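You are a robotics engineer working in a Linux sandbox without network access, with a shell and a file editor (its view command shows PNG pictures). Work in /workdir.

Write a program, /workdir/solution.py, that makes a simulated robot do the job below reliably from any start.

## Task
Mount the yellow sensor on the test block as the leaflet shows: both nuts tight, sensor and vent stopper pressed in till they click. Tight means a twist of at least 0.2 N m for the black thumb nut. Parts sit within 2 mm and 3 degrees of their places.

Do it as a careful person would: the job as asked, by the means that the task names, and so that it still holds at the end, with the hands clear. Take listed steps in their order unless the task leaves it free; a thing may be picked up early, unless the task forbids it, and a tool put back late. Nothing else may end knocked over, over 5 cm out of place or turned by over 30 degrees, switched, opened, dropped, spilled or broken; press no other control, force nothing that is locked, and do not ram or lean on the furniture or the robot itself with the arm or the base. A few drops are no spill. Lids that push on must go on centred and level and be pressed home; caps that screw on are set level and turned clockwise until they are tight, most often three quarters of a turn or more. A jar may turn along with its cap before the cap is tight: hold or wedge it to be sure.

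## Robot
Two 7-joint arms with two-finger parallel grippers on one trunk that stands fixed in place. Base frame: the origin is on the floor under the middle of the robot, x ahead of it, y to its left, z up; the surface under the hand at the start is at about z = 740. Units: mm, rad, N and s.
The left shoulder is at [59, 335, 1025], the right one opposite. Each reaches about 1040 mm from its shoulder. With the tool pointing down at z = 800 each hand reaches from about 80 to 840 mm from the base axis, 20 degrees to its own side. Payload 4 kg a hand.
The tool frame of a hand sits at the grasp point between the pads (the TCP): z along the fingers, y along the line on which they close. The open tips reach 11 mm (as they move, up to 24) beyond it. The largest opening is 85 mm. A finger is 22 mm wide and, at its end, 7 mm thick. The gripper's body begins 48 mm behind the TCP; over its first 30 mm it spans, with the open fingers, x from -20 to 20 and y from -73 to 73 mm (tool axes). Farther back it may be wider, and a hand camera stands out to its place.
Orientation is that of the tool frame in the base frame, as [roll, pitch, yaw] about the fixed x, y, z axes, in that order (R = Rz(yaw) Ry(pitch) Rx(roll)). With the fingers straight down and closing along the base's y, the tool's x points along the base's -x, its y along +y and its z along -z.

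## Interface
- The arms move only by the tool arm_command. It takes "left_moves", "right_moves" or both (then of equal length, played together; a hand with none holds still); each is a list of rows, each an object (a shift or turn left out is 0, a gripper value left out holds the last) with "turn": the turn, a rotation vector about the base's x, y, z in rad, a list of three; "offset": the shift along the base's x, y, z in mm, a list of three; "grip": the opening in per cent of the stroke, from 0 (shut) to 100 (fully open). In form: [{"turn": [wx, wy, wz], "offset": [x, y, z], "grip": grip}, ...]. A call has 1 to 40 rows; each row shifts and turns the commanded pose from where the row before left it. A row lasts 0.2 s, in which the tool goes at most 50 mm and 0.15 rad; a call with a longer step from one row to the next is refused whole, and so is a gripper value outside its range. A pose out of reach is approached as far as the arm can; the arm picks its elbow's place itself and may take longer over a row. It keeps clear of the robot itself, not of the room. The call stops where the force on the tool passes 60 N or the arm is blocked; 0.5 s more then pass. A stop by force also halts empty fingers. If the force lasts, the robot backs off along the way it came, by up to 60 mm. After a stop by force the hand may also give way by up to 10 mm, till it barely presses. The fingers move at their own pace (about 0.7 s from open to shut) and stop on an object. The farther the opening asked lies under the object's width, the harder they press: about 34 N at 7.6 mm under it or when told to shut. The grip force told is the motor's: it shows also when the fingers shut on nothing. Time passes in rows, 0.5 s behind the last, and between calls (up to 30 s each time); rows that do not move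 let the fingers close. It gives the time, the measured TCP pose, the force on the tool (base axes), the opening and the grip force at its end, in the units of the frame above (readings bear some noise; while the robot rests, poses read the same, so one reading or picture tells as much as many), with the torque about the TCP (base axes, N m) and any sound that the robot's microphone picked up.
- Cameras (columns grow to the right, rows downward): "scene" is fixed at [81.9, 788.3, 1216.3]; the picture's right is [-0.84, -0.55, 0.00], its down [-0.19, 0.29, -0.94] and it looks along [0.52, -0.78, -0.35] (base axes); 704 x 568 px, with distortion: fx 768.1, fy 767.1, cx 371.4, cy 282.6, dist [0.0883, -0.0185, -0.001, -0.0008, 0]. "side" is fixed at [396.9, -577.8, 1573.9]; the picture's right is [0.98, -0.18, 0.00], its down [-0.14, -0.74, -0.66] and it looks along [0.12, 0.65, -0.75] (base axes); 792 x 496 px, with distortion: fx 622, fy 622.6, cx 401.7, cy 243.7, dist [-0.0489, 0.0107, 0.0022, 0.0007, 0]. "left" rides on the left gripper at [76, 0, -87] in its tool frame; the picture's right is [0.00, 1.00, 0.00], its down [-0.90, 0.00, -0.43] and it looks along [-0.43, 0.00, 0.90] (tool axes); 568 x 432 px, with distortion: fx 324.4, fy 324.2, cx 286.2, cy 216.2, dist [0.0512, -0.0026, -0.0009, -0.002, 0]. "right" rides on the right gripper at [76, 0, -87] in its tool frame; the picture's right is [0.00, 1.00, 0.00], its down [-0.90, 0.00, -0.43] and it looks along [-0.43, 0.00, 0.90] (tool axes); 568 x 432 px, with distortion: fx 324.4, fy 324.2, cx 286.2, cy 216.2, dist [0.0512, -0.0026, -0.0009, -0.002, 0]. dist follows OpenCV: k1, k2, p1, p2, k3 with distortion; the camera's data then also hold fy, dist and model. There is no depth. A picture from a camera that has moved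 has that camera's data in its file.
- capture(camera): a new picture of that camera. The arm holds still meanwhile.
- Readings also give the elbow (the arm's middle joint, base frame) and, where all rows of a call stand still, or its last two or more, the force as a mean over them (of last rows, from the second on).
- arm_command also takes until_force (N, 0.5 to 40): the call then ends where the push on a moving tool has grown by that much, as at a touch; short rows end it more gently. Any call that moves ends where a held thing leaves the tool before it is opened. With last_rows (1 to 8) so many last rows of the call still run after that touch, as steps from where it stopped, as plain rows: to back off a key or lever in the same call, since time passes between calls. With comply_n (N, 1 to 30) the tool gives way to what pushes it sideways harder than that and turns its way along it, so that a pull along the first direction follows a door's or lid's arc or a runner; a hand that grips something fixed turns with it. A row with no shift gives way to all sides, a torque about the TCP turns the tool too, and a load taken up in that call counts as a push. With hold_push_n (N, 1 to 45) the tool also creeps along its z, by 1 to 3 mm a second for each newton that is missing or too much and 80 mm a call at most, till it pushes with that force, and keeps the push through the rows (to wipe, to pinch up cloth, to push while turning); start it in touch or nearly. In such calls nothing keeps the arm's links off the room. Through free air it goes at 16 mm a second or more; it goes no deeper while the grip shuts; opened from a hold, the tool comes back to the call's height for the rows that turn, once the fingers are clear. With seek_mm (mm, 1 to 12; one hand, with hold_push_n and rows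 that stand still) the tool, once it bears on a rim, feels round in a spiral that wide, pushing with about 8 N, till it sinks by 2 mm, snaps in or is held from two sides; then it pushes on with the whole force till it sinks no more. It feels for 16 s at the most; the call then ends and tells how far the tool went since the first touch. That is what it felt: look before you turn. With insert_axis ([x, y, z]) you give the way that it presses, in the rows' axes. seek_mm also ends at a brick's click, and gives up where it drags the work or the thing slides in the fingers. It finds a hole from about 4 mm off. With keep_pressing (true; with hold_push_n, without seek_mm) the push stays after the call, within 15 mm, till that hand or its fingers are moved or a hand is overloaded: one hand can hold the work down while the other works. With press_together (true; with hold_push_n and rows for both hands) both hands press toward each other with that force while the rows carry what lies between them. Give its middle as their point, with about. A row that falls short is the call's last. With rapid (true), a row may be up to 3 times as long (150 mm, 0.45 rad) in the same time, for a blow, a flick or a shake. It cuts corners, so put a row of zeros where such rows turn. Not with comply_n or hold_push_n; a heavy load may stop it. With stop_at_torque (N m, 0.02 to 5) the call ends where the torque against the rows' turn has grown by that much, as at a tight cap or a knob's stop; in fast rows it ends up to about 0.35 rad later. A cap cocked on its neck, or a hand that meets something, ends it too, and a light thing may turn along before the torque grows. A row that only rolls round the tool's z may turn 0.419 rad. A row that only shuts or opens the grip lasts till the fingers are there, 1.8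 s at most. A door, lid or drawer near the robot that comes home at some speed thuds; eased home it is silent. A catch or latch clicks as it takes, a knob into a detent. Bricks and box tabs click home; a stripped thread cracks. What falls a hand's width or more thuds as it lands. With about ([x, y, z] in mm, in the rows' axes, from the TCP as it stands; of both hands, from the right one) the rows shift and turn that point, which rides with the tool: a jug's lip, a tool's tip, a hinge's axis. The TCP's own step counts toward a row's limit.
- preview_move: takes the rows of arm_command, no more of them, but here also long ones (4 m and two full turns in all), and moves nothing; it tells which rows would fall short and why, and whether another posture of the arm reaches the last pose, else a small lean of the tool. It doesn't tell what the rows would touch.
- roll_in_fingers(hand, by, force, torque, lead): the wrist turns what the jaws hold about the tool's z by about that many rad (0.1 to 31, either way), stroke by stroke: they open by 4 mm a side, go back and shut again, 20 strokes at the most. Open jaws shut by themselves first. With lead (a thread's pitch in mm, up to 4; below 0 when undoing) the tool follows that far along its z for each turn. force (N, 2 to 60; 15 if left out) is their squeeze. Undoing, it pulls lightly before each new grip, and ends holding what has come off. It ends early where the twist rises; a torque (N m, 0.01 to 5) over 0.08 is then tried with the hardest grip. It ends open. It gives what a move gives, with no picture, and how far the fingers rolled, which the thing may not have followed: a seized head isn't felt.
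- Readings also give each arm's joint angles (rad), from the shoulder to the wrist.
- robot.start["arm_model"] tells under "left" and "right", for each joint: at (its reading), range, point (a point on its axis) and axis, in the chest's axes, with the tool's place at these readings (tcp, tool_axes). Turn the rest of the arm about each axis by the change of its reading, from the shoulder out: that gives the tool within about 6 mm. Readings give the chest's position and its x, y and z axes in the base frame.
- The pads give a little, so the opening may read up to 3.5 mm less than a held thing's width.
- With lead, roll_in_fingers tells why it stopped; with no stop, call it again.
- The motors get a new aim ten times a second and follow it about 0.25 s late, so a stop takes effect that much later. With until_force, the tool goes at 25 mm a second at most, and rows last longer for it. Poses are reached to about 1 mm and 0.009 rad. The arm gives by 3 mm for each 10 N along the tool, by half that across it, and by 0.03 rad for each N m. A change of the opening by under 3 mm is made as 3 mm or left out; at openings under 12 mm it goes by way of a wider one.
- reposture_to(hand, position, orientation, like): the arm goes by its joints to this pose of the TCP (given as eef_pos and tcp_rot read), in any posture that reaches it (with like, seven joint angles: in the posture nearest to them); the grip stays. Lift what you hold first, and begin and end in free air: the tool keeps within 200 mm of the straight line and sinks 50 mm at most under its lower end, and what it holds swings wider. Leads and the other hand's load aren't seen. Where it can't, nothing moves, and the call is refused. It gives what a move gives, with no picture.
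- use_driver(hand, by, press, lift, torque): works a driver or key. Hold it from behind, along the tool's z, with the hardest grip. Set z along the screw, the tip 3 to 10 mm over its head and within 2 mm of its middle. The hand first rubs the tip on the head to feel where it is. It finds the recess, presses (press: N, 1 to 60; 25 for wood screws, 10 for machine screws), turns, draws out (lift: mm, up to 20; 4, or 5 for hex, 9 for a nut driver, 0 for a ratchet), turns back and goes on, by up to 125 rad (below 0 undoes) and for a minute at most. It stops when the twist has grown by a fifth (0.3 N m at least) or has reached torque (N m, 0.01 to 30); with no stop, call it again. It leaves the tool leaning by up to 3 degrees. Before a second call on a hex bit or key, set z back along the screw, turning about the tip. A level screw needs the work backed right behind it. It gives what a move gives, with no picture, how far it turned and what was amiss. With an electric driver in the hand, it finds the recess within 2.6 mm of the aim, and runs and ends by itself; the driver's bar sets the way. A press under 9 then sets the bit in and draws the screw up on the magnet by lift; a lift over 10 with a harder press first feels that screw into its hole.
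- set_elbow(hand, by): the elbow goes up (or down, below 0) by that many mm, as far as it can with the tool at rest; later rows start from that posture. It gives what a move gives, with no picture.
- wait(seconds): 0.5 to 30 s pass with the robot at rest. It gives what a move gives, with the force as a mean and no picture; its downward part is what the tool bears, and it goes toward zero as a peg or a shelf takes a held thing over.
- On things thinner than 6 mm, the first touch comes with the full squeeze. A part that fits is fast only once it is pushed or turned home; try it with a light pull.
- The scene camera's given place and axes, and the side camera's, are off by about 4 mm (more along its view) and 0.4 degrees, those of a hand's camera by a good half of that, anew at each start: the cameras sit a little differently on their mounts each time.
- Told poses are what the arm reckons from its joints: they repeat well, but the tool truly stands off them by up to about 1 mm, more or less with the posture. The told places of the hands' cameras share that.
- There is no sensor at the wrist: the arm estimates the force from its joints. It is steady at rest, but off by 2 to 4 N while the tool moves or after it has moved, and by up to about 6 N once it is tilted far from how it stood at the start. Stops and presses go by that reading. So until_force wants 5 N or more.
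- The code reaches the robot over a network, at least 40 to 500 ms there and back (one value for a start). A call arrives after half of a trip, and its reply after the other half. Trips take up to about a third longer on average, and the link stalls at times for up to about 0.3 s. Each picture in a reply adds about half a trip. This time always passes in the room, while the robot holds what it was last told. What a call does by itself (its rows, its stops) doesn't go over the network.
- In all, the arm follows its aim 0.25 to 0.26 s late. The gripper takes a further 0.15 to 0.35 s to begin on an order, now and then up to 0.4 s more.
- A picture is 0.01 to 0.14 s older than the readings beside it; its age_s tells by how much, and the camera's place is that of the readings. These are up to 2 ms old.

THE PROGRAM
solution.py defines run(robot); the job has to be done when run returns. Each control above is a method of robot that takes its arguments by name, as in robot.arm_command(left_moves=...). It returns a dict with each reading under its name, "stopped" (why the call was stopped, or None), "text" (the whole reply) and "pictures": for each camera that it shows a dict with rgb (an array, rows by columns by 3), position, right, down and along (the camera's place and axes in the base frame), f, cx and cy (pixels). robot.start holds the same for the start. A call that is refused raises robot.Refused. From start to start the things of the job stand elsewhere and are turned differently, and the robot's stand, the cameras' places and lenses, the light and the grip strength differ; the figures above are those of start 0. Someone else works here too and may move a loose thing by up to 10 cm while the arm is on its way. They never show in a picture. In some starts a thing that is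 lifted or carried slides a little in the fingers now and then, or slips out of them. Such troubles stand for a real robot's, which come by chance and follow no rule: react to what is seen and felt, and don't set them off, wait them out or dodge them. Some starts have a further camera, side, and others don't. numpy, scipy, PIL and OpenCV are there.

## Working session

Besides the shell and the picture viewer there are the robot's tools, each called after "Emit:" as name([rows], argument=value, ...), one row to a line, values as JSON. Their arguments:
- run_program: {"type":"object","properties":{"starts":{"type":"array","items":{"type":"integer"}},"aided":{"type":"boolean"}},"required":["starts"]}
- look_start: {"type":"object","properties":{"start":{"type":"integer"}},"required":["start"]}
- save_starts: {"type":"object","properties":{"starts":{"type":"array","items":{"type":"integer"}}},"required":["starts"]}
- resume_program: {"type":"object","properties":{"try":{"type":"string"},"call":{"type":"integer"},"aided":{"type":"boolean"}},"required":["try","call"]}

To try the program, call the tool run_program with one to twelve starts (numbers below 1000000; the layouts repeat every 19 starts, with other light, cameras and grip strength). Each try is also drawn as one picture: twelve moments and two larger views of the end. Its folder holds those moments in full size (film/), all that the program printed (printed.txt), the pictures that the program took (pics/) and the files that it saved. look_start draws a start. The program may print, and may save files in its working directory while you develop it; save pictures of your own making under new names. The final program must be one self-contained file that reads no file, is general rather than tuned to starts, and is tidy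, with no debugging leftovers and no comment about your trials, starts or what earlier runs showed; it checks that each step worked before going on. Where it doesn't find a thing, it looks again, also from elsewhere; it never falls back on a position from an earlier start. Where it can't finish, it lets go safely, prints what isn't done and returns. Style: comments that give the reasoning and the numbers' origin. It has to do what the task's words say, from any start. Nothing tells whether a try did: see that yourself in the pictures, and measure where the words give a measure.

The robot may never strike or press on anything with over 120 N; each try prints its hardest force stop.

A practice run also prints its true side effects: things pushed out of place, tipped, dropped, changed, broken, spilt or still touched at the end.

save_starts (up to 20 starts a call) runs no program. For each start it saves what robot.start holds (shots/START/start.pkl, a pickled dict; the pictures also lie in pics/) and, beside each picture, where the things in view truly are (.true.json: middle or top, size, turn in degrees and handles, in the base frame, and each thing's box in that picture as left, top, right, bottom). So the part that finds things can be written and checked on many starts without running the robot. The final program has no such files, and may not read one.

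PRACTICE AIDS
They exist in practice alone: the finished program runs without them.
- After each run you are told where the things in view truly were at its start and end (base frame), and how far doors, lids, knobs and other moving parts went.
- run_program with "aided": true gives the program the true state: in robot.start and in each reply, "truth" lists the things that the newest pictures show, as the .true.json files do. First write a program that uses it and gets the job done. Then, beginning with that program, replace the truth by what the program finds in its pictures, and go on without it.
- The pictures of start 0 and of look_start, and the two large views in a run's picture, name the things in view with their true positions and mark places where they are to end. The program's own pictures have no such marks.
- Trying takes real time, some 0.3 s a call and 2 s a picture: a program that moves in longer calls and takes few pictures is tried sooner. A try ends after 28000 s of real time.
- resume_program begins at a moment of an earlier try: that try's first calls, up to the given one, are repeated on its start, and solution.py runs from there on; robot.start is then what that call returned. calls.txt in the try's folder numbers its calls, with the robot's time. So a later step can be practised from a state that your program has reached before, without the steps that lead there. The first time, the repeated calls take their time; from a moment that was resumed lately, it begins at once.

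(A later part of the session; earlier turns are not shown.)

```bash
cd /workdir; ls; wc -l p*.py
```

```text
build.py
cal0.npy
cal1.py
cal13.npy
cal2.py
cal3.py
cal4.py
collect.py
dev.py
ed.py
geo.py
lib.py
mont.py
obs
off.py
old
old2
old3
ortho0.py
p1_model.py
p2_vision.py
p3_hand.py
p4_bench.py
p5_job.py
pics
replay.py
runs
shots
show_starts.py
sm.py
solution.py
start0
t1.py
t2.py
t3.py
t4.py
t5.py
t_cal.py
t_cal2.py
t_cal3.py
t_cal4.py
t_cand.py
t_cand2.py
t_clut.py
t_det0.py
t_det0_old.py
t_dims.py
t_dims2.py
t_drop0.py
t_drop1.py
t_drop2.py
t_drop3.py
t_dump.py
t_elbow.py
t_ex2.py
t_ex3.py
t_ex4.py
t_exam.py
t_flip.py
t_green.py
t_hand.py
t_moved.py
t_nut.py
t_pad.py
t_plan.py
t_plan2.py
t_ring.py
t_sits.py
t_sits2.py
t_surv.py
tj.py
tr.py
truth_all.py
v
vis0.py
x_cal.py
x_clamp.py
x_drop.py
x_leaf.py
x_prev.py
x_retight.py
x_rim.py
x_show.py
x_slip.py
x_survey.py
x_torq.py
x_undo.py
  309 p1_model.py
  374 p2_vision.py
  165 p3_hand.py
  488 p4_bench.py
  364 p5_job.py
 1700 total
```

```bash
cd /workdir; cat p1_model.py p2_vision.py
```

```text
"""Mount the yellow sensor on the test block, in the order of the leaflet.

Centring ring, adapter flange, two claw clamps, two thumb nuts, sensor, vent stopper.
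Everything is found in the hand cameras' pictures: colour proposes a thing, then the edges of
its model are fitted to the picture. Units are mm, rad and N; poses are 4 x 4 matrices.
"""
import collections
import contextlib
import functools
import itertools

import cv2
import numpy as np
from scipy.spatial.transform import Rotation

# ---------------------------------------------------------------------------- geometry

TABLE = 740.0                                   # from the robot's description
UP = np.array([0.0, 0.0, 1.0])
DOWN = np.diag([-1.0, 1.0, -1.0])               # tool axes with the fingers straight down
inv = np.linalg.inv
norm = np.linalg.norm


def turn(vector):
    return Rotation.from_rotvec(vector).as_matrix()


def turn_of(matrix):
    return Rotation.from_matrix(matrix[:3, :3]).as_rotvec()


def frame(axes=np.eye(3), at=(0, 0, 0)):
    pose = np.eye(4)
    pose[:3, :3], pose[:3, 3] = axes, at
    return pose


def shifted(pose, by):
    return frame(pose[:3, :3], pose[:3, 3] + by)


def apply(pose, points):
    return np.asarray(points) @ pose[:3, :3].T + pose[:3, 3]


def unit(vectors):
    return vectors / np.maximum(norm(vectors, axis=-1, keepdims=True), 1e-9)


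def angle_between(a, b):
    return float(np.arccos(np.clip(unit(a) @ unit(b), -1, 1)))


def wrap(angle):
    return (angle + np.pi) % (2 * np.pi) - np.pi


# A wire is a table of points with a tangent and a radius each. With radius 0 it is a sharp
# edge; otherwise it is the core of a round bar, whose outline depends on the point of view.

def arc(radius, z, centre=(0, 0), span=(0, 2 * np.pi), bar=0.0, count=40):
    a = span[0] + (span[1] - span[0]) * (np.arange(count) + 0.5) / count
    return np.c_[centre[0] + radius * np.cos(a), centre[1] + radius * np.sin(a), 0 * a + z,
                 -np.sin(a), np.cos(a), 0 * a, 0 * a + bar]


def line(a, b, count, bar=0.0):
    a, b = np.array(a, float), np.array(b, float)
    steps = (np.arange(count)[:, None] + 0.5) / count
    return np.c_[a + steps * (b - a), np.tile(unit(b - a), (count, 1)), np.full(count, bar)]


def rod(radius, z0, z1, count, centre=(0, 0)):
    return np.vstack([line((*centre, z0), (*centre, z1), count, s * radius) for s in (1, -1)])


def rectangle(hx, hy, corner):
    """The straight parts of a rounded rectangle at z = 0, a point every 5 mm."""
    x, y = hx - corner, hy - corner
    return np.vstack([line((s * hx, -y, 0), (s * hx, y, 0), int(y / 2.5)) for s in (1, -1)]
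                     + [line((-x, s * hy, 0), (x, s * hy, 0), int(x / 2.5)) for s in (1, -1)])


# A solid is a function that gives the distance of points from it (negative inside).

def outside(a, b):
    """The distance from the corner where a and b, the distances beyond two faces, are both 0."""
    return np.hypot(np.maximum(a, 0), np.maximum(b, 0)) + np.minimum(np.maximum(a, b), 0)


def cylinder(radius, z0, z1, centre=(0, 0)):
    return lambda p: outside(np.hypot(p[..., 0] - centre[0], p[..., 1] - centre[1]) - radius,
                             np.abs(p[..., 2] - (z0 + z1) / 2) - (z1 - z0) / 2)


def cuboid(low, high, corner=0.0):
    """A box whose upright edges are rounded by that radius."""
    def distance(points):
        x, y, z = np.moveaxis(np.abs(points - np.add(low, high) / 2) - np.subtract(high, low) / 2, -1, 0)
        return outside(outside(x + corner, y + corner) - corner, z)
    return distance


def union(*solids):
    return lambda p: np.minimum.reduce([solid(p) for solid in solids])


def without(solid, hollow):
    return lambda p: np.maximum(solid(p), -hollow(p))


# ---------------------------------------------------------------------------- the things

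Way = collections.namedtuple('Way', 'axes handlings')


class Shape:
    """A kind of thing. All sizes were measured by fitting these models to close pictures.

    wires, solid  its edges and its body, in its own frame
    colour        the colour class (see View.classify) of the patch by which it is spotted
    middle        the middle of that patch, which is also the pivot of its pose
    patch, halo   half sizes (or radii from..to) of the patch and of the bare table round it
    ways          how it can rest: its roll and pitch in degrees, and how often it then has to be
                  picked up and put down to get it the first way, in which the parts are laid out
    symmetric     turning it about its z changes nothing
    """

    def __init__(self, name, wires, solid, colour=None, middle=(0, 0, 0), patch=None, halo=None,
                 ways=((0, 0, 0),), symmetric=True):
        self.name, self.wires, self.solid = name, np.vstack(wires), solid
        self.colour, self.middle, self.patch, self.halo = colour, np.array(middle, float), patch, halo
        self.ways = [Way(turn(np.radians([roll, pitch, 0])), handlings) for roll, pitch, handlings in ways]
        self.symmetric, self.lying = symmetric, ways[0][1] == 90

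    def cloud(self):
        """Points just under its surface, 3 mm apart."""
        low, high = self.wires[:, :3].min(0) - 42, self.wires[:, :3].max(0) + 42
        grid = np.mgrid[low[0]:high[0]:3, low[1]:high[1]:3, low[2]:high[2]:3].reshape(3, -1).T
        return grid[np.abs(self.solid(grid) + 1.4) < 1.6]

    def depth(self, up):
        """How far it reaches under its origin when that direction of its own frame is up."""
        bars = np.abs(self.wires[:, 6]) * norm(np.cross(self.wires[:, 3:6], up), axis=1)
        return HEIGHTS.get(self) or (bars - self.wires[:, :3] @ up).max()

    def yaws(self, way, count):
        """So many yaws round the circle, or just one if they all look alike."""
        return np.arange(1 if self.symmetric and abs(way.axes[2, 2]) > 0.99 else count) * 2 * np.pi / count

    def resting(self, xy, yaw, level, way=None):
        """The thing at rest on that level, with its middle over xy."""
        axes = turn(yaw * UP) @ (way or self.ways[0]).axes
        origin = xy[:2] - (axes @ self.middle)[:2]
        return Thing(self, frame(axes, [*origin, level + self.depth(axes[2])]))


class Thing:
    def __init__(self, shape, pose, support=1.0):
        self.shape, self.pose, self.support = shape, pose, support

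    @property
    def middle(self):
        return apply(self.pose, self.shape.middle)

    @property
    def cloud(self):
        return apply(self.pose, self.shape.cloud)

    @property
    def up(self):
        """The direction, in its own frame, that points up."""
        return self.pose[2, :3]

    @property
    def bottom(self):
        return self.pose[2, 3] - self.shape.depth(self.up)

    @property
    def way(self):
        """The way of resting that it comes nearest to."""
        return max(self.shape.ways, key=lambda way: way.axes[2] @ self.up)

    def distance(self, points):
        return self.shape.solid(apply(inv(self.pose), points))

    def near(self, things, gap):
        """Those of the other things that come within about that gap of its middle."""
        return [thing for thing in things if thing is not self and thing.distance(self.middle) < gap]


# The block's frame lies in the middle of its top face, with y from the vent to the port.
PORT, VENT, STUDS = (0, 15), (0, -77), ((0, 57), (0, -27))
BLOCK = Shape(
    'test block',
    [rectangle(42, 105, 7), arc(21, 0, PORT), arc(5.2, 0, VENT, count=20)]
    + [rod(3, 3, 26, 8, stud) for stud in STUDS]
    + [arc(3, 29.2, stud, count=10) for stud in STUDS],
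    union(without(cuboid((-42, -105, -34), (42, 105, 0)),
                  union(cylinder(20.5, -6, 9, PORT), cylinder(4.5, -14, 9, VENT))),
          cuboid((-52, -130, -34), (52, 130, -26)),                                   # foot plate
          cuboid((42, -9, -34), (72, 9, -6)), cuboid((70, -17, -34), (82, 17, 0)),    # pipe, cap
          *[cylinder(3, 0, 29.2, stud) for stud in STUDS]),
    'grey', patch=(38, 100), halo=(75, 155), symmetric=False)
STAND = Shape(
    'sensor stand', [rectangle(25, 55, 1), arc(7, 0, (0, 28), count=20), arc(5, 0, (0, -32), count=16)],
    cuboid((-25, -55, -22), (25, 55, 0)),
    'grey', patch=(21, 51), halo=(40, 70), symmetric=False)
HEIGHTS = {BLOCK: 34.0, STAND: 22.0}            # their wires follow the top face only
# Ring, flange, clamp and nut have their origin at the foot, under the middle of their hole.
RING = Shape(
    'centring ring',
    [arc(22.25, 5, bar=s * 2.85, count=60) for s in (1, -1)]
    + [arc(radius, z) for radius, z in ((17.35, 0), (17.35, 10), (19.9, 0.8), (19.9, 9.2))],
    union(lambda p: np.hypot(np.hypot(p[..., 0], p[..., 1]) - 22.25, p[..., 2] - 5) - 2.75,
          without(cylinder(19.4, 0.8, 9.2), cylinder(17.8, -9, 19))),
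    'grey', (0, 0, 7), (18, 24), (29, 35))
FLANGE = Shape(
    'adapter flange',
    [arc(27.5, 6, count=70), arc(27.5, 0, count=50), arc(20.3, 0),
     arc(11.1, 30, count=30), arc(7.3, 30, count=20), rod(11.6, 13, 28, 6)],
    without(union(cylinder(27.4, 0, 6), cylinder(11.1, 5, 29.8)), cylinder(6.5, 12, 39)),
    'grey', (0, 0, 6), (13, 25), (33, 39),
    ((0, 0, 0), (0, 35, 0.5), (0, 124, 1), (0, 180, 2)))    # let go at 35 degrees, it rights itself
CLAMP = Shape(                                  # x points to its hollow end, which faces the flange
    'claw clamp',
    [wire for z in (0, 18.2) for wire in (line((-11, -10.5, z), (-11, 10.5, z), 12), arc(3.45, z, count=18))]
    + [arc(radius, z, (42.55, 0), (np.pi - half, np.pi + half), count=12)
       for radius, z, half in ((22, 18.2, 0.35), (22, 10.5, 0.35), (28.45, 0, 0.5))]
    + [wire for s in (1, -1) for wire in (
        *[line((-6.5, s * 15, z), (18, s * 15, z), 12) for z in (0, 18.2)],
        *[arc(4.2, z, (-6.8, s * 10.8), (s * np.pi / 2, s * np.pi), count=3) for z in (0, 18.2)],
        *[arc(4.2, z, (18.7, s * 10.8), (0, s * 1.5), count=4) for z in (10.5, 18.2)],
        rod(4.2, 1, 17, 8, (-6.8, s * 10.8)), rod(4.2, 11.5, 17, 3, (18.7, s * 10.8)),
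        line((18.3, s * 15, 1), (18.3, s * 15, 9.5), 5))],
    without(cuboid((-11, -15, 0), (22.9, 15, 18.2), 4.2),
            union(cylinder(22, -9, 29, (42.55, 0)), cylinder(28.45, -9, 10.5, (42.55, 0)))),
    'red', (5, 0, 12), (0, 12), (28, 34),
    ((0, 0, 0), (0, -90, 1), (0, 65, 1), (0, 180, 2), (90, 0, 2), (-90, 0, 2)), symmetric=False)
NUT = Shape(
    'thumb nut',
    [arc(12.6, 15.9), arc(3.3, 15.9, count=16), arc(12.6, 5.1, count=32), rod(13.1, 6, 15, 5),
     arc(6.9, 0, count=24), arc(3.7, 0, count=14), rod(6.9, 1, 4, 2)],
    union(cylinder(12.5, 5.3, 15.8), cylinder(6.8, 0, 6)),
    'black', (0, 0, 12), (0, 10), (19, 25), ((0, 0, 0), (0, 42, 1), (0, 90, 1), (0, 180, 2)))
# Sensor and stopper have their origin at the shoulder; the stem points along -z.
SENSOR = Shape(
    'yellow sensor',
    [rod(16.05, 2, 53, 18), arc(15.9, 0), arc(16.2, 15.85), arc(16.2, 42.05), arc(15.2, 55.55),
     rod(6, -12, -1, 6), arc(5, -16, count=14), rod(6.3, 57, 63, 3), arc(6.3, 63.8, count=14)],
    union(cylinder(15.9, 0, 54.6), cylinder(5, -16, 0), cylinder(6.3, 0, 63.7)),
    'yellow', (0, 0, 29), (0, 10), (26, 44), ((0, 90, 0), (0, 0, 1)))
STOPPER = Shape(
    'vent stopper',
    [rod(9, 1, 13, 10), arc(9, 0, count=30), arc(8, 15.9, count=30), rod(3.95, -9, -1, 7),
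     arc(3, -12.1, count=14)],
    union(cylinder(8.9, 0, 14.7), cylinder(3.2, -11.8, 0)),
    'green', (0, 0, 8), (0, 6), (17, 23), ((0, 90, 0), (0, 0, 1), (0, 180, 1)))

# ---------------------------------------------------------------------------- the gripper

# The hand camera in the tool frame, as the pictures' own data give it.
CAMERA_MOUNT = frame([[0, -0.9028, -0.4301], [1, 0, 0], [0, -0.4301, 0.9028]], [75.7, 0, -87.7])
FULL_OPENING = 85.0


def tip_length(opening):
    """How far the tips reach beyond the TCP before they bear: 10.2 when open (their give of
    about 0.8 taken off), and more as they swing forward on their 57 mm links."""
    return 10.2 + np.sqrt(57.15 ** 2 - (opening / 2 - 5.2) ** 2) - 43.3


def finger_boxes(opening):
    """Pad, its backing and the links of both fingers, as (low, high) corners in the tool frame."""
    y, tip = opening / 2, tip_length(opening)
    boxes = [((-11, y, tip - 38), (11, y + 7, tip)), ((-10, y + 7, tip - 44), (10, y + 14, tip - 6)),
             ((-16, y, tip - 60), (16, y + 34, tip - 41)), ((-20, y, tip - 90), (20, 75, tip - 55))]
    return boxes + [((x0, -y1, z0), (x1, -y0, z1)) for (x0, y0, z0), (x1, y1, z1) in boxes]


# Palm, camera, the box opposite to it, the wrist's own camera housing, and the wrist.
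HAND_BOXES = [((-20, -40, -100), (20, 40, -47)), ((60, -16, -118), (100, 16, -81)),
              ((-56, -20, -122), (-30, 20, -82)), ((30, -50, -175), (82, 50, -135)),
              ((-42, -42, -310), (42, 42, -100))]


def box_points(low, high, spacing):
    """Points on the faces of a box."""
    axes = [np.linspace(a, b, int(np.ceil((b - a) / spacing)) + 1) for a, b in zip(low, high)]
    points = np.stack(np.meshgrid(*axes, indexing='ij'), -1).reshape(-1, 3)
    return points[(np.isclose(points, low) | np.isclose(points, high)).any(1)]


def finger_points(opening):
    return np.vstack([box_points(*box, 7 if k % 4 < 2 else 14)
                      for k, box in enumerate(finger_boxes(opening))])


HAND_POINTS = np.vstack([box_points(*box, 25) for box in HAND_BOXES])
# The edges of the open pads in the hand's own picture (the mean over many camera mounts).
OPEN_PADS = Shape(
    'open pads',
    [line(a * np.array([1, s, 1]), b * np.array([1, s, 1]), count) for s in (1, -1) for a, b, count in (
        ((11, 44.5, 7), (11, 48, 7), 8), ((8, 42.35, 9.8), (-7, 42.35, 9.8), 10),
        ((-11, 42.65, 7), (-11, 42.65, -20), 12), ((11, 49.15, 5), (11, 49.2, -25), 12),
        ((11, 44.1, 5), (11, 44.1, -25), 12), ((11, 44.6, -27), (11, 48.3, -27), 8))],
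    None)


# ---------------------------------------------------------------------------- pictures

def sample(image, pixels):
    pixels = pixels.astype(np.float32)
    return cv2.remap(image, pixels[..., 0], pixels[..., 1], cv2.INTER_LINEAR)


class View:
    """One picture of a hand camera. Its pose is steadier than the arm's readings (0.15 mm
    against 0.6 mm), so the tool's pose at that moment is taken from it, too."""

    def __init__(self, picture, opening, mount_error):
        self.lens = [picture[key] for key in ('f', 'fy', 'cx', 'cy', 'dist')]
        axes = np.array([picture['right'], picture['down'], picture['along']]).T
        self.told = frame(turn(turn_of(axes)), picture['position'])
        self.tool = self.told @ inv(CAMERA_MOUNT)
        self.camera = self.told @ mount_error
        self.rgb = picture['rgb'].astype(np.float32)
        smooth = cv2.GaussianBlur(self.rgb, (0, 0), 0.7)
        self.slope = [cv2.Sobel(smooth, -1, dx, 1 - dx, scale=1 / 8) for dx in (1, 0)]
        self.clear = np.zeros(self.rgb.shape[:2], np.uint8)      # where no finger is in the way
< truncated lines 333-419 >
...def edges(self):
        """For 8 directions, how much like an edge (0 to 255) it looks within a pixel of each place."""
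        slopes = [norm(self.slope[0] * np.float32(np.cos(a)) + self.slope[1] * np.float32(np.sin(a)), axis=2)
                  for a in np.arange(8) * np.pi / 8]
        return np.array([cv2.dilate((255 * slope / (slope + 8)).astype(np.uint8), None) for slope in slopes])

    def evidence(self, thing, spans, shares, others):
        """What `edges` says of each visible wire point (rows), shifted by shares of spans (columns)."""
        wires = self.visible_wires(thing, others)
        points, _ = self.outline(wires, thing.pose)
        pixels, _, normal = self.normals(wires, thing.pose)
        rates = np.stack([self.project(points + span / 2) - self.project(points - span / 2) for span in spans], -1)
        places = ((pixels[..., None] + 0.5).astype(np.float32) + rates.astype(np.float32) @ shares.T).astype(np.int32)
        direction = np.round(np.arctan2(normal[:, 1:], normal[:, :1]) * 8 / np.pi).astype(np.int32) % 8
        _, height, width = self.edges.shape
        return self.edges.take((direction * height + places[:, 1].clip(0, height - 1)) * width
                               + places[:, 0].clip(0, width - 1))

    def find_edges(self, wires, pose, reach):
        """For each wire point the nearest strong edge across it: place, normal and weight."""
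        pixels, along, normal = self.normals(wires, pose)
        offsets = np.arange(-reach, reach + 0.01, 0.25)
        across = pixels[:, None] + normal[:, None] * offsets[:, None]
        slope = sum(sample(self.slope[axis], across + k * along[:, None]) * normal[:, None, axis:axis + 1]
                    for axis in (0, 1) for k in (-1, 0, 1))
        slope = cv2.GaussianBlur(norm(slope, axis=2) / 5.2, (7, 1), 1.5)
        peaks = np.zeros(slope.shape)
        peaks[:, 1:-1] = (slope[:, 1:-1] >= slope[:, :-2]) & (slope[:, 1:-1] > slope[:, 2:])
        merit = peaks * slope * np.exp(-0.5 * (offsets / (0.6 * reach)) ** 2)
        best = np.clip(merit.argmax(1), 1, len(offsets) - 2)
        a, b, c = (slope[np.arange(len(best)), best + k] for k in (-1, 0, 1))
        offset = offsets[best] + 0.25 * np.clip(0.5 * (a - c) / np.minimum(a - 2 * b + c, -1e-6), -1, 1)
        strength = b * (merit.max(1) > 0)       # grain alone gives about 0.5
        return pixels + normal * offset[:, None], normal, strength ** 2 / (strength ** 2 + 2.0 ** 2)


# ---------------------------------------------------------------------------- fitting

def solve(scene, spread, reaches):
    """Fit unknowns so that model edges fall on picture edges (robust Gauss-Newton).

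    scene(x) lists (view, camera pose, thing, things that may hide it); spread is how far each
    unknown may be from 0; reaches are the search widths of the rounds, in pixels.
    Returns x and the support: the share of the visible edges that the pictures confirm.
    """
    spread = np.array(spread, float)
    z = np.zeros(len(spread))
    for reach in reaches:
        found = []
        for k, (view, camera, thing, others) in enumerate(scene(z * spread)):
            view.camera = camera
            wires = view.visible_wires(thing, others)
            if len(wires) >= 8:
                found.append((k, wires, *view.find_edges(wires, thing.pose, reach)))
        if not found:
            return z * spread, 0.0

        def misses(trial):
            rows, gaps = scene(trial * spread), []
            for k, wires, pixels, normal, _ in found:
                view, camera, thing, _ = rows[k]
                points, _ = view.outline(wires, thing.pose, camera)
                gaps.append(((view.project(points, camera) - pixels) * normal).sum(1))
            return np.concatenate(gaps)

        trust = np.concatenate([row[4] for row in found])
        miss = misses(z)
        slopes = np.array([(misses(z + 1e-3 * e) - miss) / 1e-3 for e in np.eye(len(z))]).T
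        step = np.zeros(len(z))
        for _ in range(8):
            weight = trust / (1 + ((miss + slopes @ step) / max(0.5, reach / 5)) ** 2)
            step = -np.linalg.solve(slopes.T @ (slopes * weight[:, None]) + np.eye(len(z)),
                                    slopes.T @ (weight * miss) + z)
        z = z + step
    return z * spread, float(np.mean(trust * np.exp(-0.5 * (misses(z) / 0.8) ** 2)))


def nudged(thing, x, axes=np.eye(3)):
    """The thing shifted by x[:3] and turned about its middle by x[3:], along the given axes."""
    rotation = turn(axes @ x[3:6]) @ thing.pose[:3, :3]
    return Thing(thing.shape, frame(rotation, thing.middle + axes @ x[:3] - rotation @ thing.shape.middle))


def fit(views, thing, spread, axes=np.eye(3), others=(), reaches=(4, 3, 2, 2)):
    x, support = solve(lambda x: [(view, view.camera, nudged(thing, x, axes), others) for view in views],
                       spread, reaches)
    return Thing(thing.shape, nudged(thing, x, axes).pose, support)


def best_of(things):
    return max(things, key=lambda thing: thing.support)


def sweep(views, guesses, spans, others=()):
    """Slide each guess to and fro by the spans (vectors), in steps of two pixels, to where it
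    matches best. Returns them with the best first."""
    middle = guesses[0].middle
    moves = [max(norm(view.project(middle + span) - view.project(middle)) for view in views) for span in spans]
    shares = np.array(list(itertools.product(*[np.linspace(-1, 1, 2 * int(min(move, 40) / 2) + 3) for move in moves])),
                      np.float32)
    ranked = []
    for guess in guesses:
        evidence = np.vstack([view.evidence(guess, spans, shares, others) for view in views])
        merit = evidence.sum(0) / (255 * (len(evidence) + 10))  # a few points alone prove little
        ranked.append(Thing(guess.shape, shifted(guess.pose, shares[merit.argmax()] @ spans), merit.max()))
    return sorted(ranked, key=lambda thing: -thing.support)


# ---------------------------------------------------------------------------- finding things

# The stretch of bench that the arms can work on, as a map with 2 mm cells.
CELL = 2.0
MAP = np.stack(np.meshgrid(np.arange(260, 1040, CELL), np.arange(-620, 620, CELL), indexing='ij'), -1)
# True things get a support of 0.6 to 0.95; a model laid on something else stays under 0.5.
SURE = 0.55


def map_at(height):
    return np.dstack([MAP, np.broadcast_to(height, MAP.shape[:2])])


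def cells_of(points):
    cells = np.clip(((points[..., :2] - MAP[0, 0]) / CELL).astype(int), 0, np.array(MAP.shape[:2]) - 1)
    return cells[..., 0], cells[..., 1]


def from_above(view, masks, height):
    """Masks of the picture drawn onto the map at that height (one for all cells, or one for each)."""
    pixels = view.project(map_at(height))
    return [sample(mask.astype(np.float32), pixels) for mask in masks]


def stencils(shape, yaw):
    """Weights that average over the shape's patch and over its halo."""
    half = int((np.hypot(*shape.halo) if shape in HEIGHTS else shape.halo[1]) / CELL)
    x, y = np.mgrid[-half:half + 1, -half:half + 1] * CELL
    if shape in HEIGHTS:
        u, v = np.abs(x * np.cos(yaw) + y * np.sin(yaw)), np.abs(y * np.cos(yaw) - x * np.sin(yaw))
        masks = [(u < shape.patch[0]) & (v < shape.patch[1]),
                 np.abs(np.maximum(u - shape.halo[0], v - shape.halo[1]) + 4) < 4]
    else:
        masks = [(np.hypot(x, y) >= low) & (np.hypot(x, y) <= high) for low, high in (shape.patch, shape.halo)]
    return [(mask / mask.sum()).astype(np.float32) for mask in masks]


def spot(view, shape, table, known):
    """Places (x, y, yaw) where the shape's colour lies with bare table round it, best first."""
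    open_to_view = (view.clear > 0) & ~view.cover(known)
    colour, bare, shown = from_above(
        view, (view.colours[shape.colour] & open_to_view, view.colours['table'] & open_to_view, open_to_view),
        shape.resting(np.zeros(2), 0, table).middle[2])
    yaws = np.arange(0, np.pi, np.pi / 16) if shape in HEIGHTS else [0.0]
    merits = []
    for yaw in yaws:
        patch, halo = stencils(shape, yaw)
        filled, patch_shown, free, halo_shown = (
            cv2.filter2D(image, -1, kernel, borderType=cv2.BORDER_CONSTANT)
            for image, kernel in ((colour, patch), (shown, patch), (bare, halo), (shown, halo)))
        filled, free = filled / np.maximum(patch_shown, 0.8), free / np.maximum(halo_shown, 0.45)
        merits.append(np.where((filled > 0.55) & (free > 0.55), filled + free, 0))
    merit, places = np.max(merits, 0), []
    while merit.max() > 0 and len(places) < (2 if shape in HEIGHTS else 5):
        cell = np.unravel_index(merit.argmax(), merit.shape)
        gap = norm(MAP - MAP[cell], axis=-1)
        places.append((*MAP[(merit > merit[cell] - 0.02) & (gap < 15)].mean(0),
                       yaws[np.argmax([m[cell] for m in merits])]))
        merit[gap < max(shape.patch[1], 22)] = 0
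    return places


def settle(views, guesses, span, others):
    """The best fit near any of the guesses, which keep their height and tilt. Most things look
    much the same end for end, so the best one is tried that way round, too."""
    def refined(guesses, span):
        return [fit(views, guess, [5, 5, 0.1, 0.001, 0.001, 0.2], others=others)
                for guess in sweep(views, guesses, span * np.eye(3)[:2])[:3]]

    best = best_of(refined(guesses, span))
    if best.support > 0.3 and len(best.shape.yaws(best.way, 2)) > 1:
        if len(views) > 1: say('  flip', best.shape.name, round(best.support, 2), round(best_of(refined([nudged(best, np.r_[0, 0, 0, np.pi * UP])], 3)).support, 2))  #DEV
        best = best_of([best] + refined([nudged(best, np.r_[0, 0, 0, np.pi * UP])], 3))
    return best


def detect(view, shape, table, known):
    """All things of that shape that are laid out on the table in this picture, apart from known ones."""
    found = []
    for *place, yaw in spot(view, shape, table, known):
        yaws = yaw + np.radians(np.arange(-9, 10, 3)) if shape in HEIGHTS else shape.yaws(shape.ways[0], 36)
        guesses = [shape.resting(np.array(place), a, table) for a in yaws]
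        if shape is BLOCK:                      # its foot plate is grey, too, and longer
            guesses = [Thing(shape, guess.pose @ frame(turn(end * UP), (0, along, 0)))
                       for guess in guesses for along in (0, 28, -28) for end in (0, np.pi)]
        if guesses[0].near(known + found, 6):
            continue
        best = settle([view], guesses, 14 if shape in HEIGHTS else 7, guesses[0].near(known + found, 60))
        if best.support > SURE and not best.near(known + found, 6):
            found.append(best)
    return found


def steadied(thing):
    """The thing set exactly in its way of resting, if it is within 6 degrees of that.
    A round one is first spun about its axis till its y is level, as in all its ways."""
    if thing.shape is RING and thing.up[2] < 0:             # it is the same either way up
        thing = Thing(RING, thing.pose @ frame(DOWN, 10 * UP))
    if thing.shape.symmetric:
        thing = nudged(thing, [0, 0, 0, 0, 0, np.arctan2(-thing.up[1], -thing.up[0])], thing.pose[:3, :3])
    upward = thing.pose[:3, :3] @ thing.way.axes[2]
    return nudged(thing, np.r_[0, 0, 0, np.cross(upward, UP)]) if angle_between(upward, UP) < 0.1 else thing


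def recognise(views, shape, point, table, fixed, loose):
    """A thing that lies anyhow within 15 mm of the point, from two close pictures, or None.

    It may rest in one of its ways or lean on something. The best guesses near each way are
    improved by trial, lest a look-alike (the thing upside down, say) crowd out the true pose.
    """
    things = [thing for thing in fixed if thing.distance(point) < 60]
    chance = np.random.default_rng(0)
    turns = [turn(yaw * UP) @ way.axes for way in shape.ways for yaw in shape.yaws(way, 24)]
    turns += list(Rotation.from_quat(chance.normal(size=(80 if shape.symmetric else 240, 4))).as_matrix())
    ranked = sweep(views, [steadied(Thing(shape, frame(axes, point - axes @ shape.middle))) for axes in turns],
                   15 * np.eye(3))

    def refined(guesses):
        return [fit(views, guess, [2, 2, 2, 0.1, 0.1, 0.1], others=things) for guess in guesses]

    fits = []
    for way in shape.ways:
        pool = [guess for guess in ranked if guess.way is way][:4]
        for scatter in (0.25, 0.15, 0.08):
            turned = [nudged(guess, np.r_[0, 0, 0, chance.normal(0, scatter, 3)]) for guess in pool for _ in range(6)]
            pool = sweep(views, pool + turned, 4 * np.eye(3), things)[:4]
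        best = best_of(refined(pool + [guess for guess in ranked if guess.up @ way.axes[2] > 0.999][:2]))
        fits += [best] + refined([nudged(best, [0, 0, z, 0, 0, 0]) for z in (-4, -2, 2, 4)])
    # It has its colour, it neither sinks into the table or a fixed thing, nor does it float.
    fits = [thing for thing in fits if thing.support > 0.5 and all(view.shows_colour(thing) for view in views)
            and thing.bottom > table - 2.5
            and all(np.mean(other.distance(thing.cloud) < -1) < 0.03 for other in things)
            and min([thing.bottom - table] + [other.distance(thing.cloud).min() for other in things + loose]) < 7]
    if not fits:
        return None
    # The pose that explains the most edges wins; a wrong one gets a support of about 0.4 for nothing.
    best = max(fits, key=lambda thing: (thing.support - 0.4) * sum(len(view.visible_wires(thing, things)) for view in views))
    return Thing(shape, steadied(best).pose, best.support)


def changes(view, before, shape, block, known):
    """Points at which the shape's colour has turned up, other than on known things, since an
    earlier picture from the same pose. The arm repeats a pose to within two pixels."""
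    new, old = (np.log(cv2.GaussianBlur(picture.rgb, (0, 0), 1.0) + 4) for picture in (view, before))
    new -= np.median(new - old)
    near = np.ones((5, 5), np.uint8)
    differs = np.maximum(new - cv2.dilate(old, near), cv2.erode(old, near) - new).max(2) > 0.15
    alike = [thing for thing in known
             if thing.shape is shape or (shape.colour in ('grey', 'black') and thing.shape is not CLAMP)]
    fresh = (differs | before.colours['table']) & view.colours[shape.colour] & (view.clear > 0) & ~view.cover(alike)
    # A part's middle is about 10 over the table; on the block it may also lie on other parts.
    heights = np.where(block.distance(map_at(block.middle[2] - 16)) < 0, block.middle[2] + 16, block.bottom + 10)
    patches = cv2.morphologyEx((from_above(view, [fresh], heights)[0] > 0.5).astype(np.uint8),
                               cv2.MORPH_CLOSE, np.ones((3, 3), np.uint8))
    count, labels = cv2.connectedComponents(patches)
    # The smallest part, the stopper, shows about 200 mm2 of its colour.
    return [map_at(heights)[labels == k].mean(0) for k in range(1, count) if (labels == k).sum() * CELL ** 2 > 80]
```

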